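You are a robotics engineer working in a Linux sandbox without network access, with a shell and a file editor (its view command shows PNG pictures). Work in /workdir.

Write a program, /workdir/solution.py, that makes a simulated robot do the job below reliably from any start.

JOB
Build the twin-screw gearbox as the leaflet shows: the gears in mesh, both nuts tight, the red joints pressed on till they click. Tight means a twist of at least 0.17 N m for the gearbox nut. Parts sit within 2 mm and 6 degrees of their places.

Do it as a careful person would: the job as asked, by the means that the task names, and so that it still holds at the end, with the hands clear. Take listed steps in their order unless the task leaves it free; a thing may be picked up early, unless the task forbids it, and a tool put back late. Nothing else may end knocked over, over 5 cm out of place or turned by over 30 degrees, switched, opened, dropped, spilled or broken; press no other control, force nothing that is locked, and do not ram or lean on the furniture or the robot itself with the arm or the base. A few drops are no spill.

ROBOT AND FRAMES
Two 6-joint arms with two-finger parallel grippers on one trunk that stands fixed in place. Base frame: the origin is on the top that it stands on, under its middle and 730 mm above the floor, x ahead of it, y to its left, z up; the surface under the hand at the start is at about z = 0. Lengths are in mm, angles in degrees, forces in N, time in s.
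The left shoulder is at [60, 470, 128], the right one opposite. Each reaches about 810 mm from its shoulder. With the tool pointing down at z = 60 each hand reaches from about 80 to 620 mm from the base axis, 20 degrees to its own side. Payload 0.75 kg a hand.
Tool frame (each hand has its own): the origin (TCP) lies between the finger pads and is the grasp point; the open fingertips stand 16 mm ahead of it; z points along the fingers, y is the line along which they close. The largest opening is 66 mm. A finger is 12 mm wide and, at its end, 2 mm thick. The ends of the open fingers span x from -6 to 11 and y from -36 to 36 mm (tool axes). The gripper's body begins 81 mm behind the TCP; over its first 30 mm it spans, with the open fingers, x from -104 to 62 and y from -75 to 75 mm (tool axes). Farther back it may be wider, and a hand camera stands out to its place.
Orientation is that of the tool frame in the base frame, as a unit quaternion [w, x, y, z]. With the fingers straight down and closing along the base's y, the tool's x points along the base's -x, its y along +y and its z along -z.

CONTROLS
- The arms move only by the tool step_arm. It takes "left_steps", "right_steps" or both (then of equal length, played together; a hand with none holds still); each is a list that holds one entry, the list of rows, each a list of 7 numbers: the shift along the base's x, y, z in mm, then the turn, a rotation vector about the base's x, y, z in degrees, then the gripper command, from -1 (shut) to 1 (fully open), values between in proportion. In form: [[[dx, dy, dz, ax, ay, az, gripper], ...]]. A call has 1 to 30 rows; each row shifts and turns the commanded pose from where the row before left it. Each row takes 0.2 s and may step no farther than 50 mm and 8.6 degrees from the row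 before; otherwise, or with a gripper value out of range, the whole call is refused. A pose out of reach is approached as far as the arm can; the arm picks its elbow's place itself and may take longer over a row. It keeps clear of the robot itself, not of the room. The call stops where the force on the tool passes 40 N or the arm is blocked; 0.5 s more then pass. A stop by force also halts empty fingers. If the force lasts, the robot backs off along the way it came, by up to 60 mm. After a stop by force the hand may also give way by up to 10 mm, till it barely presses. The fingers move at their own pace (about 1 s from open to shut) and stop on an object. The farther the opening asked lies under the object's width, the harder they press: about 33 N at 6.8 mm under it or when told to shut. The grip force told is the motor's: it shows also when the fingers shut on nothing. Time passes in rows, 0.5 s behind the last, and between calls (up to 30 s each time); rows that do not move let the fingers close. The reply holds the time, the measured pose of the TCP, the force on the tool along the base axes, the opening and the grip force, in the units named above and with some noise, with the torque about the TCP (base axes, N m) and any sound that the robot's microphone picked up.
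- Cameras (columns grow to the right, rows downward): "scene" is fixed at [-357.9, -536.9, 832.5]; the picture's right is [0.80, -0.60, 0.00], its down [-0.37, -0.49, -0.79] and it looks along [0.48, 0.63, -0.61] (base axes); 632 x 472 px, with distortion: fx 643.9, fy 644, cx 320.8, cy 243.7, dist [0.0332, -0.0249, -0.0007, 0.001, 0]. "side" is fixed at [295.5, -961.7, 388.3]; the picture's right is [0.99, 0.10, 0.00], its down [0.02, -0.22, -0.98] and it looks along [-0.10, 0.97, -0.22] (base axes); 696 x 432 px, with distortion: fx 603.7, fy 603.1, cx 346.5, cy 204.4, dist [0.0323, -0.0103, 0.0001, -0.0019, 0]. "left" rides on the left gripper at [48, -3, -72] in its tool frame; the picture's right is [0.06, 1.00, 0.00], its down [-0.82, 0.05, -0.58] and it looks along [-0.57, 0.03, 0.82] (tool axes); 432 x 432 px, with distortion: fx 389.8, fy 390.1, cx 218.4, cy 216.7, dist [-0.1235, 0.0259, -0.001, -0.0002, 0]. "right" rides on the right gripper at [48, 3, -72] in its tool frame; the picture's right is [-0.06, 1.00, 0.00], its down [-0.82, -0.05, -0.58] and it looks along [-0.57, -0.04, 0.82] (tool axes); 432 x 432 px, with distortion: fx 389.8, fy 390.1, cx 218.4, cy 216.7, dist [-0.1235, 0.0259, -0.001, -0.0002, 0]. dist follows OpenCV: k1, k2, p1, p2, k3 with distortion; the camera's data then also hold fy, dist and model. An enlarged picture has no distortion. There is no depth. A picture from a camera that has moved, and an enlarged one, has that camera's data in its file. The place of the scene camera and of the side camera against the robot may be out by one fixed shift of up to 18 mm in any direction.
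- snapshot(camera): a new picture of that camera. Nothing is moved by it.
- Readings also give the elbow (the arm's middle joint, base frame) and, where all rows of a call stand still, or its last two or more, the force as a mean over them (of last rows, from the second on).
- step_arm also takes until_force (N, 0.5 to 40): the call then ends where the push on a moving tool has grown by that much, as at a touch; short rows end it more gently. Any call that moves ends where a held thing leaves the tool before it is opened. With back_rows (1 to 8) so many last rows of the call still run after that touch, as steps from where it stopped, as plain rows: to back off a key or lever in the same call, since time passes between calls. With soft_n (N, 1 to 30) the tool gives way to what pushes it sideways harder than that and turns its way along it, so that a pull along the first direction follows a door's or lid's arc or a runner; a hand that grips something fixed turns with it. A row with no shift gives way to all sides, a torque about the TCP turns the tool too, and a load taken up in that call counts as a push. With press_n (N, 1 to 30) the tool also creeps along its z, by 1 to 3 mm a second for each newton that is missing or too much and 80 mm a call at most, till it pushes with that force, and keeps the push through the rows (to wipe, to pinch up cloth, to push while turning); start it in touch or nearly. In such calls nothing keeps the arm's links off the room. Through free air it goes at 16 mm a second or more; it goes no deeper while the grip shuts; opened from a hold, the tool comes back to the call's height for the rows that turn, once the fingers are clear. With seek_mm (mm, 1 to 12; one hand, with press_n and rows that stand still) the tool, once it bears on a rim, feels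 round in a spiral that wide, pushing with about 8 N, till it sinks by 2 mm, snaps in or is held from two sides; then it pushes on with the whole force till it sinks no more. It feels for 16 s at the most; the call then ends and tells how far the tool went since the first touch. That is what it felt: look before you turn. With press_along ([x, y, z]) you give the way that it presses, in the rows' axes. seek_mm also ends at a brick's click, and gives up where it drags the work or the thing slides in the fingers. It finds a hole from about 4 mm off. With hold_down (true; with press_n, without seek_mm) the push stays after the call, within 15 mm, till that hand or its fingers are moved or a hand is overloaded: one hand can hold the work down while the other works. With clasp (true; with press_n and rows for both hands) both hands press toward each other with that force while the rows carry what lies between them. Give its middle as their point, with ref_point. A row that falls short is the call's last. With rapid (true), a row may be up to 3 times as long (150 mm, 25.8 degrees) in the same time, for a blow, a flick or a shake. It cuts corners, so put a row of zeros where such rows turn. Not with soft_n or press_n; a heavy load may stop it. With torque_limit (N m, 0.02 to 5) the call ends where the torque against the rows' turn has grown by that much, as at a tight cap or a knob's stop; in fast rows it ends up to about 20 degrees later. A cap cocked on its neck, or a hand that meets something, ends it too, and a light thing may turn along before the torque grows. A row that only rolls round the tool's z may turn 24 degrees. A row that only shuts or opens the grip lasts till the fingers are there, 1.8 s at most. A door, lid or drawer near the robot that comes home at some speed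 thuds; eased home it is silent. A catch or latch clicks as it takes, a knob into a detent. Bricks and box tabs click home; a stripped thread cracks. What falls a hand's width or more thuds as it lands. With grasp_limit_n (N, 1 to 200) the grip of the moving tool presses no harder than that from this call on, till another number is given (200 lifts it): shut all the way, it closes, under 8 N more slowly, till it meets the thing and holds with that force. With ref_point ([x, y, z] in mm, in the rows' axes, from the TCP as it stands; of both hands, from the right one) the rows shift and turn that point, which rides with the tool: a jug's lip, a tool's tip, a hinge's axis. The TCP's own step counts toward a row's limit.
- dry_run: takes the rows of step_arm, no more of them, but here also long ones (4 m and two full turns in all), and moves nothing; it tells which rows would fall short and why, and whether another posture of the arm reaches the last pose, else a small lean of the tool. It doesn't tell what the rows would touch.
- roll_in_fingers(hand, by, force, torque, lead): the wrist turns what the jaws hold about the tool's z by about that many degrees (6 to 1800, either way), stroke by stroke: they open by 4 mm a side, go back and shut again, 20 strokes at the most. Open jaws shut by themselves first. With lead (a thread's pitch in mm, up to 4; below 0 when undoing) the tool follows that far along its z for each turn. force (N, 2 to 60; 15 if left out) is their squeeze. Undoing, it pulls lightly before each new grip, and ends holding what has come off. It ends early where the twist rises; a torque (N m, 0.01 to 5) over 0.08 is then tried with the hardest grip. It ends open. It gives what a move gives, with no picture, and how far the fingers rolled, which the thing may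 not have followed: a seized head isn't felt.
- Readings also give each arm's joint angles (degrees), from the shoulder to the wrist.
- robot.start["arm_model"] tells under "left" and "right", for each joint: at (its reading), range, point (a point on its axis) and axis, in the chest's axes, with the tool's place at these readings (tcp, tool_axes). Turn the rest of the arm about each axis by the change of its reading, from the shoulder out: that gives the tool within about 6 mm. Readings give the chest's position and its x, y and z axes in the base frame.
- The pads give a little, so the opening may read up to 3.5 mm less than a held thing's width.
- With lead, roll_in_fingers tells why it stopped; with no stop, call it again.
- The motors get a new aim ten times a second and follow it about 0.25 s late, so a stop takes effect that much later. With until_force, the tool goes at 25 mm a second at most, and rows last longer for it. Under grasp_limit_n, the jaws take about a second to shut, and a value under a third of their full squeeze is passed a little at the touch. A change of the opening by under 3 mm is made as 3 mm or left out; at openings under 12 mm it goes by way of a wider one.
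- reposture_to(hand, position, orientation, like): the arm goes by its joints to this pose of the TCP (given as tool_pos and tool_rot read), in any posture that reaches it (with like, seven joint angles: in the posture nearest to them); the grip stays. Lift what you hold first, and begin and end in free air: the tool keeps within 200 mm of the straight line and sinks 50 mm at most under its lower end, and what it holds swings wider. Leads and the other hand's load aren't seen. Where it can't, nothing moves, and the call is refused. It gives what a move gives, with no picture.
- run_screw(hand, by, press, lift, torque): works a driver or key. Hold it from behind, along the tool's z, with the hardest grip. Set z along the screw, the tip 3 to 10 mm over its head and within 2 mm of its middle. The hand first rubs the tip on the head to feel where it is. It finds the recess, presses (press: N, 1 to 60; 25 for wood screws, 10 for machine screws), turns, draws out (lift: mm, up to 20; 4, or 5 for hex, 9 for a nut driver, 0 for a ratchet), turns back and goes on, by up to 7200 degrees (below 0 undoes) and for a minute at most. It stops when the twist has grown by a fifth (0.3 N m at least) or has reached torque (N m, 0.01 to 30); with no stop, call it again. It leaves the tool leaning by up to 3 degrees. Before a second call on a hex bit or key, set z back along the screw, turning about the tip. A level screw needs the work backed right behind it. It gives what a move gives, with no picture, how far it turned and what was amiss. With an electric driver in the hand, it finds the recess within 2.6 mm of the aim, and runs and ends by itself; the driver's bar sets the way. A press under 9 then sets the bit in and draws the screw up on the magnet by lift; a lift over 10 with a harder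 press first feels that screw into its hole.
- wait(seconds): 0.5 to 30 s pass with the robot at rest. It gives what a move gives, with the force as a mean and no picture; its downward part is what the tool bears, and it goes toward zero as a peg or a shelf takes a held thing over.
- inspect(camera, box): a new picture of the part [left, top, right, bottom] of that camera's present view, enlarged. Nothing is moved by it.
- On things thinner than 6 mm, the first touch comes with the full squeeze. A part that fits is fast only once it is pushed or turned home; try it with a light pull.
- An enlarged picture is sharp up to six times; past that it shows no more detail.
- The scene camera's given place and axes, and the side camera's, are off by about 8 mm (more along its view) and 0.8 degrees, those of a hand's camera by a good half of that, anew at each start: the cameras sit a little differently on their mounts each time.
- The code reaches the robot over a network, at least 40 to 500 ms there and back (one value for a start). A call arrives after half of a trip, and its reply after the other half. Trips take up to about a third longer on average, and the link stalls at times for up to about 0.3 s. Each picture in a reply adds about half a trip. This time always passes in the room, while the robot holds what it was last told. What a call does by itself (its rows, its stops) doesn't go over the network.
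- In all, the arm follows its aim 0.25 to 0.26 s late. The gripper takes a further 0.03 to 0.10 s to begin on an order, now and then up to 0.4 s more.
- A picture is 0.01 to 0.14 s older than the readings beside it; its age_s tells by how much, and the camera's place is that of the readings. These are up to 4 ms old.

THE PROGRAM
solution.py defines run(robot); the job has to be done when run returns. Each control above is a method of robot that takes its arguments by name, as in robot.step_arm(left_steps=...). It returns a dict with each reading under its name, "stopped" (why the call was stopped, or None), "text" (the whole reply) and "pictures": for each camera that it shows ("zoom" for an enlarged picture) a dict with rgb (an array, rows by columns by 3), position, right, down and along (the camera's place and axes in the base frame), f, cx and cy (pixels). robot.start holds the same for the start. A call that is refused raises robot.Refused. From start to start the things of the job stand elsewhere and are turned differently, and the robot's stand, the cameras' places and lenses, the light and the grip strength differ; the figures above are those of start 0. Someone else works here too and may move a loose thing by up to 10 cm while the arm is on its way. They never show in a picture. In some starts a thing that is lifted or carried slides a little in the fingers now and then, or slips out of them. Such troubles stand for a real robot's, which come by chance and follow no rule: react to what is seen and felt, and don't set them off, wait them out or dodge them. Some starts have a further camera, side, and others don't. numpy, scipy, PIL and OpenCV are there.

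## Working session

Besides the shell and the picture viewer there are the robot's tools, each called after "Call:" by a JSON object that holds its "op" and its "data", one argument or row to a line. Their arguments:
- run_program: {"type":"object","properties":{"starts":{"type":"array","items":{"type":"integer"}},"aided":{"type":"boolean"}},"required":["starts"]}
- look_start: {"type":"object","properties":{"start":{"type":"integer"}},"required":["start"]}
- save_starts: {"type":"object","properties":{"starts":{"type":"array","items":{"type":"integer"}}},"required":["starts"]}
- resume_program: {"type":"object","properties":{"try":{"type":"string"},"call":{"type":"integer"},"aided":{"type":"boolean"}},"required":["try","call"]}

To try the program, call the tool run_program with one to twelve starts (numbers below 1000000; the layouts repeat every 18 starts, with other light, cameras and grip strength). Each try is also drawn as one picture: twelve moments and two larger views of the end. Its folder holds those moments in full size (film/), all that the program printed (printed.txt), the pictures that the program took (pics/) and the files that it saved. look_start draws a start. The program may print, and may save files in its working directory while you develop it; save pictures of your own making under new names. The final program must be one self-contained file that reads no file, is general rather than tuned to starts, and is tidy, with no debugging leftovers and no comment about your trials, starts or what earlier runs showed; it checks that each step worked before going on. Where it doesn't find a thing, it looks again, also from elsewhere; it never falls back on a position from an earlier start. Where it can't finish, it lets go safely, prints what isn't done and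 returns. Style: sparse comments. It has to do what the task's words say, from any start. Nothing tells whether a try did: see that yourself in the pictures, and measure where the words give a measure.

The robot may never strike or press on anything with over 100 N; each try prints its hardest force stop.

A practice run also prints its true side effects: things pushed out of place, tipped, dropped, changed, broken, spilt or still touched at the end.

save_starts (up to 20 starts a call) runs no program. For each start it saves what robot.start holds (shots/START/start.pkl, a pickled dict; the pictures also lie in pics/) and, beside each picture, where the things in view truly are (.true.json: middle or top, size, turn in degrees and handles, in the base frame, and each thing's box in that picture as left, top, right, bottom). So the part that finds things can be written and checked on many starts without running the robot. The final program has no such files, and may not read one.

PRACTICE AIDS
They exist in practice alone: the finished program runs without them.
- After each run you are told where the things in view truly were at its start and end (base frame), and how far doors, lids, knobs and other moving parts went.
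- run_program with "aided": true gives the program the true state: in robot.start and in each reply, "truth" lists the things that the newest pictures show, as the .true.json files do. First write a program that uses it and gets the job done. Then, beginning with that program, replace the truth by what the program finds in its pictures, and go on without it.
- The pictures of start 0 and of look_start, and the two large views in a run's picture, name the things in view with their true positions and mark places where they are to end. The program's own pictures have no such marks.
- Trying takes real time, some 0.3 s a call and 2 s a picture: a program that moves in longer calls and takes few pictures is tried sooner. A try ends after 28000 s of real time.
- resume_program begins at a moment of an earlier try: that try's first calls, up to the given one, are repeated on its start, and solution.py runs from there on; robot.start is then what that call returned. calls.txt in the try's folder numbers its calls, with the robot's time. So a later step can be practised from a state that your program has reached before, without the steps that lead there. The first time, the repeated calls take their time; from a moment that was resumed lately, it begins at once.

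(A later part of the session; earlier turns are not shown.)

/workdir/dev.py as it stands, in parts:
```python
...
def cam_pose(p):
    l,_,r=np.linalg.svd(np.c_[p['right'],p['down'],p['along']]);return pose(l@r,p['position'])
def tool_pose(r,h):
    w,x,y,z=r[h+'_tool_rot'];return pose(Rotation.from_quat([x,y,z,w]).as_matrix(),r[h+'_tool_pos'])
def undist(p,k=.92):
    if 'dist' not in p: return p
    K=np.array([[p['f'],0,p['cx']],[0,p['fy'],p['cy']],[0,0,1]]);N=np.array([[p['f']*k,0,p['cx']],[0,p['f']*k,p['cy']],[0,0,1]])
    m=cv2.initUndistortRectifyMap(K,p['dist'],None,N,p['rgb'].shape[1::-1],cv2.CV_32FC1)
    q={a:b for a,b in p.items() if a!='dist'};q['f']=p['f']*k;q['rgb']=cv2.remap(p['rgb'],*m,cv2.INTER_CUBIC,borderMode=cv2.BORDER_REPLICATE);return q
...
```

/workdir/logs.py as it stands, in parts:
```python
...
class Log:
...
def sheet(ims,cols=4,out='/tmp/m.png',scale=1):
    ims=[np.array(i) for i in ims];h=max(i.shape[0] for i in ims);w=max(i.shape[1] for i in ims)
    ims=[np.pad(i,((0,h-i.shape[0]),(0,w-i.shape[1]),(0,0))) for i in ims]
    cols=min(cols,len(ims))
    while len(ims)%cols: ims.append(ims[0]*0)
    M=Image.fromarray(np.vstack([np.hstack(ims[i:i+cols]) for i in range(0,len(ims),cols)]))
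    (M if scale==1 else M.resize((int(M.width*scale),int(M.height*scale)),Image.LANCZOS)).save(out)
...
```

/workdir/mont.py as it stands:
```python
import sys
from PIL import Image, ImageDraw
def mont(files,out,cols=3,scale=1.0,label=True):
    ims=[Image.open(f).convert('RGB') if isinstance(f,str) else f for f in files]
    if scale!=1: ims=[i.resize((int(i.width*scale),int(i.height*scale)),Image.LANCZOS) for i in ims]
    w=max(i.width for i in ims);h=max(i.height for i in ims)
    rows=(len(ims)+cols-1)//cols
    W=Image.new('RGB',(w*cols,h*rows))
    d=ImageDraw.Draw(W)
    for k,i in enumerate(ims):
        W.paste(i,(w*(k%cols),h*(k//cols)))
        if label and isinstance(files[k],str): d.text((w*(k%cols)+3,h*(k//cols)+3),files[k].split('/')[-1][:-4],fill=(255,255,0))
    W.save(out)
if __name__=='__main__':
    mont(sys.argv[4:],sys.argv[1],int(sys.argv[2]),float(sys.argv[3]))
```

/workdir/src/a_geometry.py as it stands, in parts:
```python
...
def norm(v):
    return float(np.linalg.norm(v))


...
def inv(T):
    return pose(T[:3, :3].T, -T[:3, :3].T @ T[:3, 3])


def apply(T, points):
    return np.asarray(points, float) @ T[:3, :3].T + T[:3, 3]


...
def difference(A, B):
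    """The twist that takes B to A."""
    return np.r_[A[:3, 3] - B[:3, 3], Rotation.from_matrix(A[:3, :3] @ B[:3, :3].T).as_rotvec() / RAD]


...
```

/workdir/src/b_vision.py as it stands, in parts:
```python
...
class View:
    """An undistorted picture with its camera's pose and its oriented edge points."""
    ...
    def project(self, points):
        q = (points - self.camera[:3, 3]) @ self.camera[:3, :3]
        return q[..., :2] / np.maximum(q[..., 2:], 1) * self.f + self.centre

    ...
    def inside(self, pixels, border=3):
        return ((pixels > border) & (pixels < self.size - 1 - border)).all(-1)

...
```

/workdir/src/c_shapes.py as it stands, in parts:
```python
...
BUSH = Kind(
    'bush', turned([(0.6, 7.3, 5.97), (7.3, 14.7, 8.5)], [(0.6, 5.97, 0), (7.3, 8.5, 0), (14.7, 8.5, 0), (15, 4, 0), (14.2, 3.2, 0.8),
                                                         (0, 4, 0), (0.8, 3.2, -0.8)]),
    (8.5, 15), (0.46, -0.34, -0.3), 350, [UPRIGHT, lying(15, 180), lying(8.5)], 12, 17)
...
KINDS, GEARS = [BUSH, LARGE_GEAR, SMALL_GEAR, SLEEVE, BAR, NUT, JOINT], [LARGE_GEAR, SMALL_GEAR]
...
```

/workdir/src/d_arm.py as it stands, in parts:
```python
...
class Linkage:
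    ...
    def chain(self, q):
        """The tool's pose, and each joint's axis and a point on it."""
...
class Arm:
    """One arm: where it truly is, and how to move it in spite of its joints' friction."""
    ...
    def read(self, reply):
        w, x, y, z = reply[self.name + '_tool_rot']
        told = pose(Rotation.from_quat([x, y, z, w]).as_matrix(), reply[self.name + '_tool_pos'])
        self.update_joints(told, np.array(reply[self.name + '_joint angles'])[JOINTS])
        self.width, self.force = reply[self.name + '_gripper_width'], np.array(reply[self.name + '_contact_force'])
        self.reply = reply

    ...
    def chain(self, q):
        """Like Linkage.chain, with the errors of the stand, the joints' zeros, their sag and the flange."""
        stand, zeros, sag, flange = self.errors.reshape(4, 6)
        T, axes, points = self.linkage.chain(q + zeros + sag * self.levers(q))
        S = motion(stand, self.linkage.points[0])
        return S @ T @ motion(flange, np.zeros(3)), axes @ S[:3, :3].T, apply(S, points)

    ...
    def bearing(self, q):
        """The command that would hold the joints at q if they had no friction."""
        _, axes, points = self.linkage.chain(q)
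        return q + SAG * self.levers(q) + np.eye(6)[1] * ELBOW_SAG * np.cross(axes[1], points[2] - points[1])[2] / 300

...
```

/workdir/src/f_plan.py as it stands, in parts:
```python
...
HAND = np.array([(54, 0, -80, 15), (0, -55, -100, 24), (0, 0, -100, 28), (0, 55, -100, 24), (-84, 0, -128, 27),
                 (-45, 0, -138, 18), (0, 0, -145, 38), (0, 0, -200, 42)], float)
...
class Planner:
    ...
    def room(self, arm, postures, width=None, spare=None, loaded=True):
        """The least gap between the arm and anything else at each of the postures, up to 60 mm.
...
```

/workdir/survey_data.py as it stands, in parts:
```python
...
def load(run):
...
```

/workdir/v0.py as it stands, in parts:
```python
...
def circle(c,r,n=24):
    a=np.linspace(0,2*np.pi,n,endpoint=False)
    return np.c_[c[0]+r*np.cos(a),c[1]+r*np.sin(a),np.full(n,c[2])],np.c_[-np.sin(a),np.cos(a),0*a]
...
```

Call:
{"op": "run_program", "data": {
  "starts": [0,1,10]
}}

```text
start 0: the program ran to its end; ended at 2236 s after 995 calls; force stops 2, the hardest at 40 N; side effects: none; picture: runs/020_start0/film.png
truly, at the start (base frame, mm): bronze bush middle [151.0, 178.0, 8.0], turned -98.0 degrees; bronze bush middle [178.0, 369.0, 8.0], turned -99.0 degrees; bronze bush middle [403.0, -59.0, 8.0], turned 109.0 degrees; bronze bush middle [341.0, 140.0, 8.0], turned 62.0 degrees; large gear middle [7.0, 318.0, 32.0], turned 69.0 degrees; small gear middle [224.0, 231.0, 6.0], turned 165.0 degrees; spacer sleeve middle [70.0, 117.0, 14.0], turned -158.0 degrees; large gear middle [396.0, 375.0, 32.0], turned -164.0 degrees; small gear middle [174.0, 299.0, 6.0], turned -115.0 degrees; spacer sleeve middle [367.0, 233.0, 14.0], turned -91.0 degrees; bearing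 bar middle [434.0, 206.0, 17.0], turned -99.0 degrees; gearbox nut middle [191.0, 6.0, 7.0], turned -36.0 degrees; drive joint middle [211.0, 142.0, 8.0], turned -110.0 degrees; gearbox nut middle [381.0, 62.0, 7.0], turned -121.0 degrees; drive joint middle [151.0, -124.0, 8.0], turned -24.0 degrees; pump nut middle [270.0, -295.0, 96.0], turned -90.0 degrees
truly, at the end (base frame, mm): bronze bush middle [290.0, 152.0, 75.0], turned -75.0 degrees; bronze bush middle [290.0, 68.0, 75.0], turned -22.0 degrees; bronze bush middle [290.0, 68.0, 110.0], turned -74.0 degrees; bronze bush middle [341.0, 140.0, 8.0], turned 62.0 degrees; large gear middle [290.0, 68.0, 100.0], turned -151.0 degrees; small gear middle [290.0, 99.0, 88.0], turned 14.0 degrees; spacer sleeve middle [290.0, 193.0, 88.0], turned 96.0 degrees; large gear middle [290.0, 152.0, 100.0], turned 34.0 degrees; small gear middle [290.0, 120.0, 88.0], turned 159.0 degrees; spacer sleeve middle [290.0, 26.0, 88.0], turned 72.0 degrees; bearing bar middle [290.0, 109.0, 106.0], turned -90.0 degrees; gearbox nut middle [290.0, 194.0, 116.0], turned -150.0 degrees; drive joint middle [211.0, 142.0, 8.0], turned -110.0 degrees; gearbox nut middle [290.0, 26.0, 116.0], turned -152.0 degrees; drive joint middle [151.0, -124.0, 8.0], turned -24.0 degrees; bar rest middle [437.0, 226.0, 7.0], turned -99.0 degrees
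 -0.46  0.13 -0.01 -0.39 -0.  ]
[908] bush [352.23 128.79   0.  ] [-0. -0.  1.] left direct 6.75 6.75 lean 0.0 [  49.41   23.98   92.5    -3.09   68.11 -131.21]
[910]  pick 0.86 [ 0.14  0.01  0.27 -0.04 -0.14 -0.  ]
Attempt 1: the fingers do not get down to the bush.
[916] FAILED the fingers do not get down to the bush
[921] bush [352.14 128.62   0.  ] [-0. -0.  1.] left direct 8.0 7.85 lean 0.0 [  49.42   24.04   92.48   -3.06   68.08 -131.2 ]
[923]  pick 0.85 [ 0.1   0.2   0.58 -0.04 -0.13  0.  ]
Attempt 2: the fingers do not get down to the bush.
[929] FAILED the fingers do not get down to the bush
[934] bush [352.16 128.75   0.  ] [-0. -0.  1.] left direct 9.07 8.34 lean 0.0 [  49.41   24.07   92.47   -3.06   68.09 -131.22]
[936]  pick 0.87 [-0.06  0.18  0.71 -0.05 -0.18 -0.  ]
Attempt 3: the fingers do not get down to the bush.
[942] FAILED the fingers do not get down to the bush
[947] bush [352.13 128.46   0.  ] [-0.  0.  1.] left direct 9.44 9.14 lean 0.0 [  49.46   24.07   92.34   -3.07   68.22 -131.17]
[949]  pick 0.85 [ 0.18  0.47  0.13 -0.05 -0.16 -0.  ]
Attempt 4: the fingers do not get down to the bush.
[955] FAILED the fingers do not get down to the bush
[960] bush [352.52 128.64   0.  ] [-0.  0.  1.] left direct 10.88 10.82 lean 0.0 [  49.42   24.07   92.3    -3.07   68.25 -131.22]
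[962]  pick 0.85 [-0.1   0.42 -0.32 -0.06 -0.13  0.  ]
Attempt 5: the fingers do not get down to the bush.
[968] FAILED the fingers do not get down to the bush
[973] bush [352.2  128.87   0.  ] [-0. -0.  1.] left direct 10.4 8.78 lean 0.0 [  49.43   24.07   92.44   -3.07   68.13 -131.21]
[975]  pick 0.86 [-0.03  0.53  0.55 -0.07 -0.14  0.  ]
Attempt 6: the fingers do not get down to the bush.
[982] FAILED the fingers do not get down to the bush
[987] bush [352.36 128.98   0.  ] [-0. -0.  1.] left direct 8.66 7.39 lean 0.0 [  49.41   24.01   92.39   -3.07   68.23 -131.23]
[989]  pick 0.86 [-0.06  0.19 -0.26 -0.08 -0.14  0.  ]
Attempt 7: the fingers do not get down to the bush.
[995] FAILED the fingers do not get down to the bush
Traceback (most recent call last):
  File "solution.py", line 1871, in run
    try: _main(robot)
         ~~~~~^^^^^^^
  File "solution.py", line 1804, in experiment
    B.build(step)
    ~~~~~~~^^^^^^
  File "solution.py", line 1786, in build
    seat = self.persist(self.mount, step)
  File "solution.py", line 1783, in persist
    raise Failed(reason)
<run_path>.Failed: the fingers do not get down to the bush
calls 995 clock 2235.4 cpu 93

start 1: the program ran to its end; ended at 700 s after 348 calls; force stops 0; side effects: none; picture: runs/020_start1/film.png
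truly, at the start (base frame, mm): bronze bush middle [265.0, -80.0, 8.0], turned 167.0 degrees; bronze bush middle [249.0, -139.0, 8.0], turned 26.0 degrees; bronze bush middle [23.0, 254.0, 8.0], turned -171.0 degrees; bronze bush middle [221.0, -2.0, 8.0], turned -154.0 degrees; large gear middle [341.0, 453.0, 32.0], turned -178.0 degrees; small gear middle [371.0, 37.0, 6.0], turned -50.0 degrees; spacer sleeve middle [435.0, 454.0, 14.0], turned 56.0 degrees; large gear middle [395.0, 312.0, 32.0], turned 149.0 degrees; small gear middle [193.0, 456.0, 6.0], turned -70.0 degrees; spacer sleeve middle [360.0, 185.0, 14.0], turned -112.0 degrees; bearing bar middle [424.0, 156.0, 17.0], turned -84.0 degrees; gearbox nut middle [200.0, 218.0, 7.0], turned 161.0 degrees; drive joint middle [433.0, -41.0, 8.0], turned -109.0 degrees; gearbox nut middle [380.0, -33.0, 7.0], turned -172.0 degrees; drive joint middle [176.0, -6.0, 8.0], turned 141.0 degrees; pump nut middle [270.0, -205.0, 96.0], turned -90.0 degrees
truly, at the end (base frame, mm): bronze bush middle [265.0, -80.0, 8.0], turned 167.0 degrees; bronze bush middle [290.0, 152.0, 75.0], turned 26.0 degrees; bronze bush middle [23.0, 254.0, 8.0], turned -171.0 degrees; bronze bush middle [290.0, 68.0, 75.0], turned 70.0 degrees; large gear middle [290.0, 152.0, 100.0], turned 77.0 degrees; small gear middle [290.0, 120.0, 88.0], turned -155.0 degrees; spacer sleeve middle [290.0, 195.0, 88.0], turned -13.0 degrees; large gear middle [290.0, 68.0, 100.0], turned -32.0 degrees; small gear middle [290.0, 99.0, 88.0], turned 39.0 degrees; spacer sleeve middle [290.0, 26.0, 88.0], turned -33.0 degrees; bearing bar middle [424.0, 156.0, 17.0], turned -84.0 degrees; gearbox nut middle [200.0, 218.0, 7.0], turned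 161.0 degrees; drive joint middle [433.0, -41.0, 8.0], turned -109.0 degrees; gearbox nut middle [380.0, -33.0, 7.0], turned -172.0 degrees; drive joint middle [176.0, -6.0, 8.0], turned 141.0 degrees; leaflet middle [581.0, 206.0, 133.0], turned -87.0 degrees
4  1.04  0.02  0.05  0.01  0.01]
[278]   seen [-0.31 -1.31 -0.12 -3.94  0.3  -0.66]
[282]   base 0.75 218 [ 0.17 -0.11  0.1   0.03 -0.03 -0.02]
[282]   measured 0 0.67 [ 0.19 -0.32  0.05  0.37  0.01 -0.  ]
[285] sleeve [439.71 448.42   0.  ] [-0.01 -0.01  1.  ] left direct 0.0 0.0 lean 0.0 [  2.55  12.21 107.82  -1.57  61.2   76.6 ]
[287]  pick 0.02 [ 0.17 -0.38  1.07 -0.25 -0.82 -0.  ]
Attempt 1: the sleeve is not where it was.
[287] FAILED the sleeve is not where it was
[297] sleeve [507.28 435.53   0.  ] [-0.01 -0.01  1.  ] left direct 6.45 2.63 lean 20.0 [ -0.5   14.29 107.35  13.9   43.08 -41.54]
[299]  pick 0.75 [ 0.47  0.5   0.04  0.45 -0.68 -0.  ]
[301]  at [-0.4  -0.17  0.15  0.11  0.15 -0.15]
[304]  hold [-0.21  0.16 -0.29 -0.33 -0.59 -0.21] 13.9
[304]  insert 3.38 [ 42.07  -6.38 111.38  15.37  64.2  -56.43]
[307]   hold [-0.06 -0.04  0.08  0.1  -0.21 -0.04]
[307]   base 0.62 561 [ 0.36  0.23  0.37  0.01 -0.24  0.03]
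[309]   hold [ 0.    0.    0.03 -0.02  0.05  0.01]
[309]   base 0.58 256 [ 0.25 -0.65 -0.04  0.05  0.21  0.03]
[313]   line [ 0.32 -0.34  3.12 -0.16  0.13 -0.08]
[314]   gate 48.2 [-0.82  1.29 43.1  -0.12 -0.28 -0.38] [ 1.3 -1.   2.5]
[315]   seat [ 0.02 -0.1   0.3  -0.33 -0.57 -0.28] [-0.2 -0.2 10.4] 13.7
[316]   hold [ 0.08  0.02  0.89  0.07  2.14 -0.03]
[316]   base 0.5 386 [ 0.5  -0.51  0.26 -0.03 -0.03  0.03]
[316]   seen [-0.    0.03 -0.71  1.84 -0.45 -0.34]
[320]   base 0.52 522 [ 0.15 -0.64 -0.15  0.06  0.22 -0.02]
[320]   measured 0 0.68 [-0.04  0.31 -0.34 -0.48 -0.34 -0.  ]
Attempt 1: the bar cannot be grasped.
[323] FAILED the bar cannot be grasped
Attempt 2: the bar cannot be grasped.
[328] FAILED the bar cannot be grasped
Attempt 3: the bar cannot be grasped.
[332] FAILED the bar cannot be grasped
Attempt 4: the bar cannot be grasped.
[336] FAILED the bar cannot be grasped
Attempt 5: the bar cannot be grasped.
[340] FAILED the bar cannot be grasped
Attempt 6: the bar cannot be grasped.
[344] FAILED the bar cannot be grasped
Attempt 7: the bar cannot be grasped.
[348] FAILED the bar cannot be grasped
Traceback (most recent call last):
  File "solution.py", line 1871, in run
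    try: _main(robot)
         ~~~~~^^^^^^^
  File "solution.py", line 1804, in experiment
    B.build(step)
    ~~~~~~~^^^^^^
  File "solution.py", line 1786, in build
    seat = self.persist(self.mount, step)
  File "solution.py", line 1783, in persist
    raise Failed(reason)
<run_path>.Failed: the bar cannot be grasped
calls 348 clock 698.7 cpu 65

start 10: the program ran to its end; ended at 866 s after 466 calls; force stops 0; side effects: none; picture: runs/020_start10/film.png
truly, at the start (base frame, mm): bronze bush middle [420.0, -54.0, 8.0], turned 131.0 degrees; bronze bush middle [88.0, 174.0, 8.0], turned 174.0 degrees; bronze bush middle [242.0, -77.0, 8.0], turned 153.0 degrees; bronze bush middle [390.0, 188.0, 8.0], turned -51.0 degrees; large gear middle [313.0, 413.0, 32.0], turned 49.0 degrees; small gear middle [473.0, 335.0, 6.0], turned 13.0 degrees; spacer sleeve middle [444.0, 222.0, 14.0], turned -40.0 degrees; large gear middle [321.0, 191.0, 27.0], turned -156.0 degrees; small gear middle [429.0, 285.0, 6.0], turned 165.0 degrees; spacer sleeve middle [498.0, 231.0, 14.0], turned -22.0 degrees; bearing bar middle [462.0, 92.0, 17.0], turned -102.0 degrees; gearbox nut middle [177.0, 107.0, 7.0], turned -11.0 degrees; drive joint middle [415.0, -150.0, 8.0], turned 111.0 degrees; gearbox nut middle [147.0, -8.0, 7.0], turned -142.0 degrees; drive joint middle [236.0, 145.0, 8.0], turned 36.0 degrees; pump nut middle [320.0, -255.0, 96.0], turned -90.0 degrees
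truly, at the end (base frame, mm): bronze bush middle [420.0, -54.0, 8.0], turned 131.0 degrees; bronze bush middle [340.0, 102.0, 75.0], turned 84.0 degrees; bronze bush middle [242.0, -77.0, 8.0], turned 153.0 degrees; bronze bush middle [340.0, 18.0, 75.0], turned 110.0 degrees; large gear middle [340.0, 17.0, 100.0], turned 38.0 degrees; small gear middle [340.0, 70.0, 88.0], turned -118.0 degrees; spacer sleeve middle [340.0, -24.0, 88.0], turned 80.0 degrees; large gear middle [339.0, 102.0, 100.0], turned -172.0 degrees; small gear middle [340.0, 49.0, 88.0], turned -103.0 degrees; spacer sleeve middle [340.0, 144.0, 88.0], turned 23.0 degrees; bearing bar middle [340.0, 60.0, 106.0], turned -90.0 degrees; gearbox nut middle [177.0, 107.0, 7.0], turned -11.0 degrees; drive joint middle [415.0, -150.0, 8.0], turned 111.0 degrees; gearbox nut middle [491.0, 37.0, 12.0], turned -17.0 degrees; drive joint middle [236.0, 145.0, 8.0], turned 36.0 degrees; bar rest middle [466.0, 112.0, 7.0], turned -102.0 degrees
  6.17 -0.05 -0.18  0.07]
[436]   measured 3 0.11 [-0.11 -0.39 -1.43  0.03 -0.04  3.93]
[436]   measured 0 0.12 [ 0.09 -0.26 -2.89 -0.01 -0.02 -4.14]
Attempt 2: the nut does not show at its place.
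[436] FAILED the nut does not show at its place
[442]   base 0.66 662 [-0.32  0.92  0.45 -0.37 -0.02  0.04]
[442]   measured 6.1 0.06 [-0.36  0.    2.71  0.06 -0.17 -0.11]
[442]   measured 3 0.09 [ 0.02 -0.58 -2.37  0.34  0.   -5.07]
[442]   measured 0 0.09 [ 0.11 -0.44 -3.01  0.28  0.13 -5.1 ]
Attempt 3: the nut does not show at its place.
[442] FAILED the nut does not show at its place
[448]   base 0.72 907 [-0.56  0.33  0.51 -0.08 -0.23 -0.08]
[448]   measured 6.1 0.08 [-0.04 -0.26  3.17  0.37  0.12  4.46]
[448]   measured 3 0.08 [-0.06  0.07  2.3   0.15  0.11  0.21]
[448]   measured 0 0.1 [ 0.14 -0.15 -2.64 -0.02  0.08  3.62]
Attempt 4: the nut does not show at its place.
[448] FAILED the nut does not show at its place
[454]   base 0.67 1050 [-0.57  0.33  1.13 -0.27 -0.17 -0.08]
[454]   measured 6.1 0.06 [-0.04  0.11  7.   -0.08  0.08  4.13]
[454]   measured 3 0.14 [ 0.2  -0.25 -2.71  0.51 -0.02 -0.15]
[454]   measured 0 0.15 [ 0.17 -0.14 -3.14  0.41  0.03 -0.18]
Attempt 5: the nut does not show at its place.
[454] FAILED the nut does not show at its place
[460]   base 0.66 653 [-0.19  0.25  0.4  -0.21 -0.07  0.09]
[460]   measured 6.1 0.06 [ 0.24 -0.17  3.29  0.22  0.14  4.72]
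[460]   measured 3 0.11 [ 0.22 -0.18 -2.51  0.18  0.02 -0.34]
[460]   measured 0 0.11 [ 0.12 -0.09 -2.99  0.17 -0.13 -0.18]
Attempt 6: the nut does not show at its place.
[460] FAILED the nut does not show at its place
[466]   base 0.64 666 [-0.13  0.72  0.56 -0.39  0.    0.01]
[466]   measured 6.1 0.06 [-0.51  0.01  2.32 -0.28 -0.13 -0.68]
[466]   measured 3 0.1 [ 0.06 -0.67 -2.35  0.26  0.   -4.28]
[466]   measured 0 0.1 [ 0.14 -0.59 -2.75  0.09  0.   -4.01]
Attempt 7: the nut does not show at its place.
[466] FAILED the nut does not show at its place
Traceback (most recent call last):
  File "solution.py", line 1871, in run
    try: _main(robot)
         ~~~~~^^^^^^^
  File "solution.py", line 1804, in experiment
    B.build(step)
    ~~~~~~~^^^^^^
  File "solution.py", line 1789, in build
    self.persist(self.tighten if step.kind is NUT else self.press, step)
    ~~~~~~~~~~~~^^^^^^^^^^^^^^^^^^^^^^^^^^^^^^^^^^^^^^^^^^^^^^^^^^^^^^^^
  File "solution.py", line 1783, in persist
    raise Failed(reason)
<run_path>.Failed: the nut does not show at its place
calls 466 clock 865.6 cpu 57
```

```bash
cd /workdir && awk -F'[][]' '$2>=385 && $2<=436' runs/020_start10/printed.txt | cut -c1-220; ls runs/020_start10 | tr '\n' ' '
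```

```text
[386]   regrip [ 0.48  0.   -1.13  0.01 -0.18 -0.01] 23.1
[387]    ! step_arm stopped in row 4 (right hand): the torque grew by the amount asked; the commanded pose is now the measured one {}
[387]   rolled 3.6 145.58 [0.39 0.63 2.3 ] [5.3 8.6 4.8] 0.01 23.1
[397]   twists [-0.03 -0.03 -0.03 -0.   -0.01 -0.03 -0.09 -0.27  0.03 -0.03] 136.2
[399]   rolled 2.79 -154.49 [1.46 0.6  2.5 ] [ 5.9 10.8  7. ] -0.06 23.1
[407]   regrip [ 0.37 -0.91 -0.77 -0.32 -0.16 -0.16] 23.4
[408]    ! step_arm stopped in row 2 (right hand): the torque grew by the amount asked; the commanded pose is now the measured one {}
[408]   rolled 2.79 153.72 [ 0.41 -0.9   2.03] [6.  8.1 6.2] 0.01 23.4
[418]   twists [-0.02 -0.05 -0.    0.   -0.01  0.   -0.01 -0.01 -0.01 -0.02] 144.03
[420]   rolled 1.96 -154.31 [ 0.11 -0.41  2.33] [ 6.8 10.4  6.7] -0.05 23.4
[422]    ! step_arm None {'heard': 'thud'}
[429]   regrip [ 0.52  0.21  0.26  0.02 -0.01  0.32] 5.7
[429] FAILED the fingers missed the nut
[436]   base 0.62 1051 [-0.2   0.5   0.36 -0.03 -0.   -0.  ]
[436]   measured 6.1 0.06 [-0.28  0.29  6.17 -0.05 -0.18  0.07]
[436]   measured 3 0.11 [-0.11 -0.39 -1.43  0.03 -0.04  3.93]
[436]   measured 0 0.12 [ 0.09 -0.26 -2.89 -0.01 -0.02 -4.14]
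[436] FAILED the nut does not show at its place
calls.txt ck_00.0_50.pkl ck_01.0_77.pkl ck_02.0_103.pkl ck_03.0_127.pkl ck_04.0_150.pkl ck_05.0_175.pkl ck_06.0_200.pkl ck_07.0_228.pkl ck_08.0_252.pkl ck_09.0_275.pkl ck_09.5_302.pkl film film.png log.pkl pics printed.txt solution.py 
```

```bash
cd /workdir && awk -F'[][]' '$2>=395 && $2<=700' runs/020_start0/printed.txt | grep -v "  base\|  hold" | cut -c1-190 | head -75
```

```text
[395]   rolled 3.52 -154.31 [-0.26 -0.19  3.69] [-3.4  4.1 -6.2] -0.01 23.4
[406]   regrip [-0.19 -1.6   0.98 -0.07  0.02 -0.1 ] 23.4
[408]   rolled 2.66 -154.69 [ 0.87 -0.57  3.82] [-2.2  7.1  1.1] 0.04 23.4
[416]   regrip [-0.19 -0.19 -0.36  0.27 -0.48 -0.55] 23.0
[418]   rolled 1.8 -154.38 [ 0.18 -0.15  1.79] [-0.1  0.7  1.1] 0.03 23.0
[429]   regrip [-0.28 -0.5  -2.5  -0.06 -0.33 -0.01] 23.0
[431]   rolled 0.94 -154.52 [ 0.2  -0.45 -0.87] [ 0.9 -1.1 -1.6] 0.01 23.0
[442]   regrip [-0.54  0.45 -1.27  0.34 -0.23 -0.08] 23.0
[443]   rolled 0.6 32.56 [-0.18  0.04 -0.46] [ 2.6 -6.4 -1.7] 0.02 23.0
[447]   rolled 0.08 -154.97 [-0.78  0.34 -0.75] [ 4.  -6.9  0.4] 0.06 23.0
[458]   regrip [-0.32 -0.26 -4.21  0.01 -0.07  0.12] 23.0
[459]    ! step_arm stopped in row 12 (left hand): the torque grew by the amount asked; the commanded pose is now the measured one {}
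[459]   rolled 0.03 135.36 [-0.4  -0.31 -3.9 ] [-2.9  7.1  1.6] -0.13 23.0
[469]   twists [0.03 0.15 0.18 0.17 0.17 0.09 0.19 0.21 0.14 0.16] 126.9
[470]    ! step_arm stopped in row 10 (left hand): the torque grew by the amount asked; the commanded pose is now the measured one {}
[470]   rolled -0.02 109.8 [-1.54 -1.07 -3.86] [-3.5  6.9 -0.6] -0.1 23.0
[480]   twists [0.03 0.12 0.24 0.28 0.27 0.34 0.25 0.27 0.34 0.21] 104.25
[481]    ! step_arm stopped in row 27 (left hand): the held thing left the tool; the commanded pose is now the measured one {}
[481]   rolled -0.17 51.49 [-20.27  -1.01  -3.35] [-4.3  5.9 -2.4] -0.04 0.0
[491]   twists [ 0.04 -0.   -0.    0.02  0.02  0.01 -0.   -0.03  0.02  0.03] 42.21
[495]   rolled -0.71 -154.92 [-24.15  -2.51  -2.64] [ 0.9 -4.9  4.8] -0.01 0.0
[503]    ! step_arm stopped in row 4 (left hand): the force on the tool passed its limit at 40 N (the readings are from after the stop); the commanded pose is now the measured one {}
[503] FAILED the left arm was stopped: stopped in row 4 (left hand): the force on the tool passed its limit at 40 N (the readings are from after the stop); the commanded pose is now the meas
[509]   measured 6.1 0.77 [-0.44 -0.25 -0.37  0.13 -0.19  3.8 ]
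[512]   regrip [-0.69 -0.15 -0.93  0.2  -0.01  0.13] 23.0
[513]    ! step_arm stopped in row 3 (left hand): the torque grew by the amount asked; the commanded pose is now the measured one {}
[513]   rolled -0.88 153.98 [-0.72 -0.35 -1.03] [-4.5  7.1 -5.5] -0.08 23.0
[523]   twists [0.02 0.12 0.26 0.27 0.32 0.26 0.34 0.23 0.3  0.17] 149.58
[527]    ! step_arm stopped in row 11 (left hand): the torque grew by the amount asked; the commanded pose is now the measured one {}
[527]   rolled -1.43 -47.24 [ 2.71 11.99 -0.17] [-4.3  8.  -5.3] -0.03 15.7
[528]    ! step_arm stopped in row 4 (left hand): the held thing left the tool; the commanded pose is now the measured one {}
[537]   twists [-0.02 -0.02 -0.    0.05 -0.    0.01  0.01  0.03  0.04  0.02] -56.68
[539]   rolled -1.7 -155.08 [ 2.96 16.32  1.85] [ 0.8 -0.9  2.4] -0.0 0.0
[546]   regrip [-0.77 -0.09 -0.72  0.14 -0.51 -0.18] 23.0
[547]    ! step_arm stopped in row 3 (left hand): the torque grew by the amount asked; the commanded pose is now the measured one {}
[547]   rolled -1.7 154.36 [-0.7   0.08 -0.47] [-3.2  7.7  0.1] -0.19 23.0
[557]   twists [-0.07  0.07  0.19  0.2   0.2   0.23  0.18  0.17  0.21  0.23] 147.06
[558]    ! step_arm stopped in row 5 (left hand): the torque grew by the amount asked; the commanded pose is now the measured one {}
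[558]   rolled -1.72 140.57 [-0.71 -1.55 -0.16] [-2.9  6.2  0. ] -0.09 23.0
[563]   twists [0.1  0.22 0.27 0.35 0.3 ] 139.23
[567]   measured 0 0.8 [-0.33  0.13 -0.45 -0.21 -0.18  3.02]
[570] nut [198.1   -0.73   0.  ] [-0.  0.  1.] left direct 0.01 0.0 lean 0.0 [73.26 32.52 78.9  -3.03 73.39 47.14]
[572]  pick 0.75 [-0.11 -0.71 -0.1   0.21  0.02  0.11]
[575]  at [-1.4   0.03 -1.16  0.03 -0.11  0.26]
[578]  insert 0.02 [ 49.53   3.83  99.76  -2.99  81.01 -37.04]
[585]   line [-0.2  -0.11  2.94 -0.03  0.07 -0.51]
[586]   gate 12.2 [-0.07  0.42  6.31 -0.01 -0.05  0.46] [ 0.6 -1.6  5.4]
[587]   seen [-0.14  0.61  6.1   0.13 -0.02  0.41]
[591]   measured 6.1 0.87 [-0.72  0.42  6.46 -0.04 -0.35  0.87]
[595]   measured 6.1 0.86 [-0.66  0.34  6.22  0.07 -0.25  0.72]
[603]   regrip [-0.05 -0.44  0.45  0.06  0.18  0.15] 23.0
[605]   rolled 5.24 -154.28 [0.04 0.42 5.26] [-2.8  1.7  9.6] 0.1 23.0
[611]   regrip [-0.55 -0.47  0.01 -0.23 -0.05 -0.49] 23.0
[613]   rolled 4.38 -154.7 [-0.06  0.27  4.91] [ 0.6 -0.7 -2.7] 0.03 23.0
[619]   regrip [-0.45 -0.38 -0.54  0.06  0.22  0.09] 23.0
[621]   rolled 3.52 -154.65 [-0.09  0.26  3.18] [-5.3  7.2  0.4] 0.01 23.0
[627]   regrip [-0.76  0.36 -1.34  0.22  0.21 -0.24] 23.4
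[629]   rolled 2.66 -154.74 [-0.71  0.52  1.7 ] [ 3.8 -5.3 -0.2] 0.04 23.4
[636]   regrip [-0.96  0.47 -0.4  -0.27 -0.32 -0.55] 23.4
[638]   rolled 1.8 -154.51 [-0.5   0.38  1.65] [-0.1 -2.1 -3.8] 0.03 23.4
[649]   regrip [-0.36 -1.56 -1.01  0.25  0.03 -0.74] 23.0
[651]   rolled 0.94 -154.68 [ 0.86 -0.15 -0.42] [-6.8  4.9 -0.1] 0.02 23.0
[656]   regrip [-0.39 -1.54 -0.28  0.32  0.15  0.17] 23.0
[657]   rolled 0.6 32.17 [-3.    1.06  0.26] [-2.3  1.6  3. ] 0.01 23.0
[661]   rolled 0.08 -154.4 [ 1.04 -0.11 -0.05] [ 1.8 -1.7 -0.9] 0.01 23.0
[670]   regrip [-0.64 -0.43  0.25 -0.55 -0.07  0.21] 23.0
[671]    ! step_arm stopped in row 17 (left hand): the torque grew by the amount asked; the commanded pose is now the measured one {}
[671]   rolled -0.0 124.5 [-1.04 -0.33  0.43] [ 1.3 -0.7  2. ] -0.06 23.0
[681]   twists [0.09 0.17 0.19 0.2  0.14 0.15 0.14 0.18 0.1  0.17] 115.64
[682]    ! step_arm stopped in row 8 (left hand): the torque grew by the amount asked; the commanded pose is now the measured one {}
[682]   rolled -0.04 103.12 [-1.05 -0.21  0.5 ] [ 0.  -1.   0.7] -0.17 23.0
[692]   twists [0.03 0.1  0.2  0.29 0.34 0.22 0.28 0.31 0.2  0.3 ] 98.34
[694]    ! step_arm stopped in row 4 (left hand): the torque grew by the amount asked; the commanded pose is now the measured one {}
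[694]   rolled -0.22 32.24 [-14.87   4.6    0.36] [ 1.8 -0.8  2.1] -0.01 11.8
```

```bash
cd /workdir && python3 - <<'E'
from logs import *
st=pickle.load(open('shots/0/start.pkl','rb'))
for n in ('left','right'):
    m=st['arm_model'][n];print(n,np.round(m['axis'],2).tolist(),np.round(m['tool_axes'][2],2))
class R: pass
r=R();r.start=st;A={n:Arm(r,n) for n in ('left','right')}
L=Log('020_start0')
for m in L.moves:
    if 447<=m['call']<=457 or 909<=m['call']<=916:
        a=A[m['arm']];c=m['commands'][-1];p0=m['c0']-a.bearing(m['q0']);d=c-m['c0']
        print(m['call'],m['who'][:20],'n',len(m['commands']),'play0',p0[:5],'dcmd',d[:5],'dq',(m['q']-m['q0'])[:5],'dpos',difference(a.linkage.chain(m['q'])[0],a.linkage.chain(m['q0'])[0])[:3],'F',m['force'])
E
```

```text
left [[0.0, 0.0, -1.0], [0.18, 0.98, 0.0], [0.0, 0.0, 0.0], [0.18, 0.98, 0.0], [-0.9, 0.16, -0.41], [0.18, 0.98, -0.0], [0.01, -0.0, 1.0]] [-0.01  0.   -1.  ]
right [[0.0, 0.0, 1.0], [-0.0, 1.0, 0.0], [0.0, 0.0, 0.0], [-0.0, 1.0, 0.0], [0.95, 0.0, 0.31], [-0.0, 1.0, -0.0], [-0.01, -0.0, -1.0]] [-0.01 -0.   -1.  ]
447 roll n 94 play0 [-0.15 -0.69 -0.17  0.01 -0.18] dcmd [-0.    0.    0.09 -0.   -0.1 ] dq [-0.01 -0.4   0.74  0.1  -0.69] dpos [-0.6  0.4 -0.4] F [ 4.  -6.9  0.4]
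448 relax n 1 play0 [-0.14 -0.29 -0.82 -0.09  0.41] dcmd [ 0.14  0.29  0.82  0.09 -0.41] dq [-0.02 -0.37  0.59  0.01 -0.55] dpos [-0.1  0.4  0.1] F [ 3.7 -9.1  3.8]
451 follow<regrip n 2 play0 [ 0.06  0.27 -0.41 -0.26  0.37] dcmd [ 0.   -0.   -0.    0.08 -0.15] dq [ 0.07 -0.01 -0.54  0.04  0.38] dpos [-0.2 -1.   2.9] F [ 0.4 -1.1  0.3]
452 follow<move_to<regri n 1 play0 [ 0.06  0.27 -0.41 -0.18  0.22] dcmd [-0.47  0.93 -0.42  0.61  0.38] dq [-0.43  0.02  0.11  0.49 -0.07] dpos [ 1.7  1.2 -0.8] F [-2.4  2.6  0.8]
453 follow<move_to<regri n 1 play0 [-0.13  0.62 -0.42  0.18  0.22] dcmd [ 0.41  0.56 -0.51 -0.6   0.45] dq [ 0.1   0.62 -0.34 -0.59  0.51] dpos [ 0.8  0.9 -3.5] F [-5.7  9.7 -2.7]
454 follow<move_to<regri n 1 play0 [ 0.13  0.62 -0.42 -0.18  0.22] dcmd [ 0.04 -1.29 -0.18  0.7  -0.49] dq [ 0.    0.02 -0.58  0.92  0.02] dpos [-1.8 -3.4  2.6] F [-1.   1.8 -2.8]
455 follow<move_to<regri n 1 play0 [ 0.13 -0.62 -0.42  0.18 -0.22] dcmd [ 0.04 -0.07  1.24 -0.94 -0.07] dq [ 0.12 -0.14  0.84 -1.05 -0.23] dpos [ 1.2  3.4 -2.9] F [ 5.7 -7.6  1.1]
456 follow<move_to<regri n 1 play0 [ 0.13 -0.62  0.42 -0.18 -0.22] dcmd [-0.33  1.3  -1.28  0.84  0.59] dq [-0.04  0.31 -0.79  0.79  0.69] dpos [-1.8 -1.7  1.3] F [-5.3  9.1 -2.4]
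457 follow<move_to<regri n 1 play0 [-0.13  0.62 -0.42  0.18  0.22] dcmd [-0.03 -1.49  1.19 -0.67 -0.98] dq [-0.07 -0.05  0.67 -0.5  -1.05] dpos [ 2.6  0.2 -3.1] F [  5.9 -10.8   0.8]
909 follow<travel<go n 1 play0 [-0.01  0.59  0.44  0.06 -0.23] dcmd [  7.25   3.09  11.04  -0.46 -14.17] dq [  7.39   3.02  11.26  -0.52 -14.52] dpos [-45.89 -31.49 -79.21] F [ 0.7 -2.2  2. ]
911 follow<move_to<pick n 2 play0 [ 0.23  0.46  0.67 -0.33 -0.43] dcmd [-0.56  1.2   0.7   0.66 -1.76] dq [-0.34  0.85  0.89  0.11 -1.91] dpos [  1.58   1.29 -10.81] F [ 1.7 -2.1  3.8]
912 follow<move_to<pick n 2 play0 [-0.13  0.62  0.42  0.18 -0.22] dcmd [ 0.39  0.82  0.52  0.03 -1.13] dq [-0.37  0.79  0.03  0.23 -0.77] dpos [ 2.2  0.5 -6.3] F [1.7 0.6 6.3]
913 follow<move_to<pick n 1 play0 [ 0.13  0.62  0.42  0.18 -0.22] dcmd [ 0.5   0.04  0.48 -0.56 -0.37] dq [ 0.02  0.07  0.33 -0.48 -0.61] dpos [ 1.   0.8 -2. ] F [ 6.2 -2.4  7. ]
914 follow<move_to<pick n 1 play0 [ 0.13  0.62  0.42 -0.18 -0.22] dcmd [ 0.48 -0.03  0.15  0.64  0.68] dq [-0.02  0.05 -0.03  0.    0.14] dpos [-0.1  0.4 -0.2] F [10.5 -2.9  4.8]
915 follow<move_to<pick n 1 play0 [0.13 0.62 0.42 0.18 0.22] dcmd [ 0.5  -1.32  0.19  0.28  0.1 ] dq [-0.02 -0.03  0.12 -0.   -0.09] dpos [-0.1  0.4 -0.3] F [ 19.8 -10.7  -3.3]
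916 follow<move_to<pick n 1 play0 [ 0.13 -0.62  0.42  0.18  0.22] dcmd [ 0.53 -0.05  0.06  0.28  0.19] dq [-0.03 -0.06  0.05 -0.    0.  ] dpos [0.  0.3 0.2] F [20.2 -9.4 -4.4]
```

```bash
cd /workdir && python3 logs.py 020_start0 905 912 4 && python3 - <<'E'
from PIL import Image
import glob
a=Image.open('/tmp/m.png');print(a.size);print(sorted(glob.glob('/workdir/runs/020_start0/film/*')))
E
```

```text
(1296, 432)
['/workdir/runs/020_start0/film/00_0s.png', '/workdir/runs/020_start0/film/01_55s.png', '/workdir/runs/020_start0/film/02_109s.png', '/workdir/runs/020_start0/film/03_197s.png', '/workdir/runs/020_start0/film/04_307s.png', '/workdir/runs/020_start0/film/05_480s.png', '/workdir/runs/020_start0/film/06_782s.png', '/workdir/runs/020_start0/film/07_967s.png', '/workdir/runs/020_start0/film/08_1206s.png', '/workdir/runs/020_start0/film/09_1486s.png', '/workdir/runs/020_start0/film/10_1831s.png', '/workdir/runs/020_start0/film/11_2236s.png']
```

View /tmp/m.png

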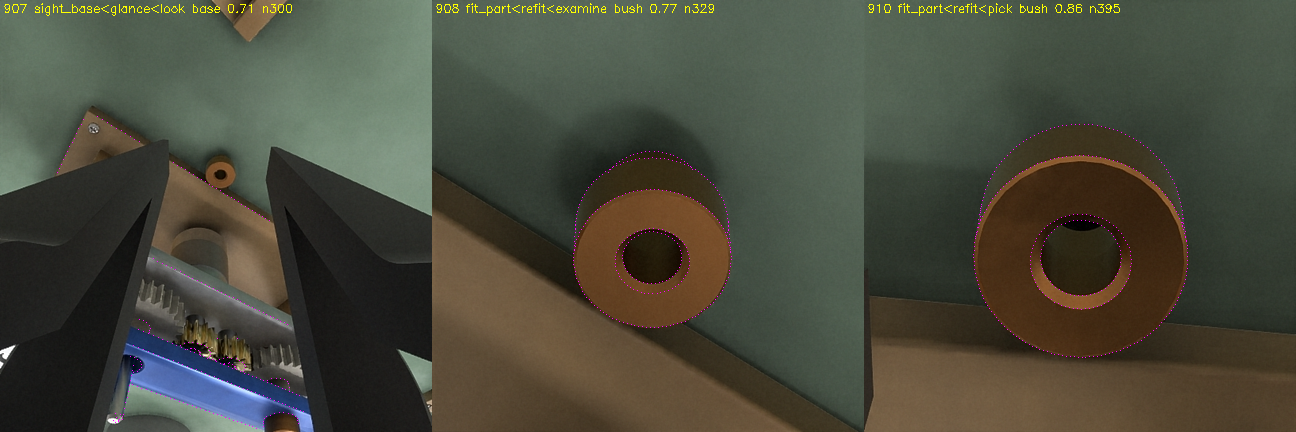

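```bash
cd /workdir && python3 - <<'E'
from PIL import Image
a=Image.open('/workdir/runs/020_start0/film/11_2236s.png');print(a.size)
b=Image.open('/workdir/runs/020_start0/film.png');print(b.size)
b.crop((0,b.height-b.width*3//8,b.width,b.height)).save('/tmp/m.png')
E
```

```text
(640, 400)
(1280, 1000)
```

View /tmp/m.png

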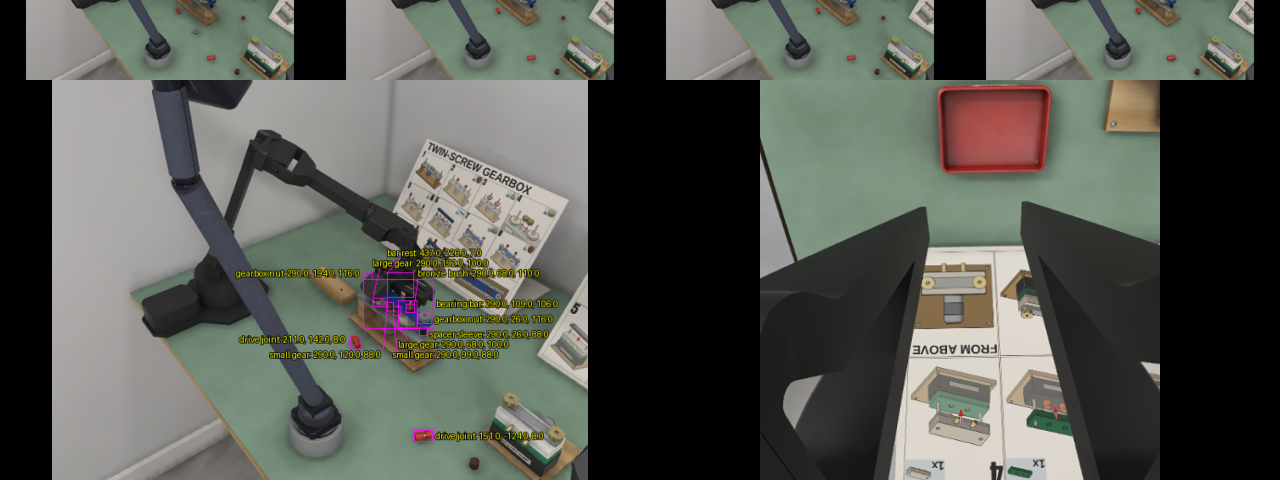

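```bash
cd /workdir && cat >> dev.py <<'E'
def say(*a): print(*[round(float(x),2) if isinstance(x,(float,np.floating)) else x for x in a])
def checkpoint(*a): pass
def load_ck(pat):
    import io,zlib
    class U(pickle.Unpickler):
        def persistent_load(s,p): return None if p=='robot' else globals()[p[1:]] if p[0]=='C' else {k.name:k for k in KINDS}[p[1:]]
    return U(io.BytesIO(zlib.decompress(open(sorted(glob.glob('/workdir/runs/'+pat))[0],'rb').read()))).load()[0]
E
python3 - <<'E'
from logs import *
B=load_ck('020_start0/ck_12.0*');a=B.left;L=Log('020_start0')
for m in L.moves:
    if m['call'] in (911,912,913,914,916,929,942):
        T=a.chain(m['q'])[0];P=B.scene.base
        pts={'shaft':(0,42,132),'nut':(0,84,123),'bar':(13,42,110),'shaft2':(0,-42,132),'plate':(26,42,74)}
        print(m['call'],T[:3,3],{k:apply(inv(T)@P,np.array(v,float)).round(0).tolist() for k,v in pts.items()},m['force'],B.room(a,[m['q']],width=32,spare=[p for p in B.scene.parts if p.kind is BUSH][0]))
E
python3 mont.py /tmp/m.png 2 2 shots/0/pics/000_side.png >/dev/null; python3 - <<'E'
import sys;sys.path.insert(0,'/workdir')
from dev import *
ims=[]
for s in range(18):
    st=pickle.load(open(f'shots/{s}/start.pkl','rb'))
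    if 'side' not in st['pictures']: continue
    p=undist(st['pictures']['side'],1);v=View(p,cam_pose(p));T=tool_pose(st,'right')
    c=v.project(apply(T,(0,0,-100)))
    if not v.inside(c,60): continue
    im=cv2.resize(v.rgb,None,fx=2,fy=2,interpolation=cv2.INTER_CUBIC);im=(255*(im/255)**.5).astype(np.uint8)
    for b in HAND:
        w=apply(T,b[:3]);u=v.project(w)*2;cv2.circle(im,tuple(u.astype(int)),int(2*b[3]*v.f/norm(w-v.camera[:3,3])),(255,0,255),1)
    cv2.circle(im,tuple((v.project(apply(T,(4,0,16)))*2).astype(int)),3,(255,255,0),1)
    im=np.pad(im,((300,300),(300,300),(0,0)));x,y=(c*2+300).astype(int);ims.append(im[y-200:y+260,x-220:x+220]);print(s,norm(T[:3,3]-v.camera[:3,3]))
from logs import sheet
sheet(ims[:3],3)
E
```

```text
911 [349.64 129.19  34.68] {'shaft': [-49.0, -13.0, -97.0], 'nut': [-48.0, -55.0, -89.0], 'bar': [-36.0, -12.0, -75.0], 'shaft2': [-51.0, 71.0, -97.0], 'plate': [-23.0, -12.0, -39.0]} [ 1.7 -2.1  3.8] [7.92]
912 [352.04 129.66  28.37] {'shaft': [-51.0, -12.0, -104.0], 'nut': [-50.0, -54.0, -95.0], 'bar': [-38.0, -12.0, -82.0], 'shaft2': [-54.0, 72.0, -103.0], 'plate': [-25.0, -11.0, -46.0]} [1.7 0.6 6.3] [10.85]
913 [353.02 130.44  26.34] {'shaft': [-52.0, -11.0, -106.0], 'nut': [-50.0, -53.0, -97.0], 'bar': [-39.0, -11.0, -84.0], 'shaft2': [-54.0, 73.0, -106.0], 'plate': [-26.0, -11.0, -48.0]} [ 6.2 -2.4  7. ] [10.73]
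914 [352.92 130.84  26.09] {'shaft': [-52.0, -11.0, -106.0], 'nut': [-51.0, -53.0, -97.0], 'bar': [-39.0, -11.0, -84.0], 'shaft2': [-54.0, 73.0, -106.0], 'plate': [-26.0, -10.0, -48.0]} [10.5 -2.9  4.8] [10.3]
916 [352.86 131.55  25.99] {'shaft': [-52.0, -10.0, -106.0], 'nut': [-51.0, -52.0, -97.0], 'bar': [-39.0, -10.0, -84.0], 'shaft2': [-54.0, 74.0, -106.0], 'plate': [-26.0, -10.0, -48.0]} [20.2 -9.4 -4.4] [9.97]
929 [352.7  131.56  27.08] {'shaft': [-52.0, -11.0, -105.0], 'nut': [-51.0, -53.0, -96.0], 'bar': [-39.0, -10.0, -83.0], 'shaft2': [-55.0, 73.0, -105.0], 'plate': [-26.0, -10.0, -47.0]} [11.1  1.  16.7] [11.44]
942 [352.76 131.36  27.53] {'shaft': [-52.0, -10.0, -105.0], 'nut': [-50.0, -52.0, -96.0], 'bar': [-39.0, -10.0, -83.0], 'shaft2': [-54.0, 74.0, -105.0], 'plate': [-26.0, -10.0, -47.0]} [11.3 -0.2 13.2] [10.91]
2 986.8013832580496
3 967.3559531010291
6 724.8408032112983
7 455.9185672902563
12 682.1697516014618
16 552.843874886934
```

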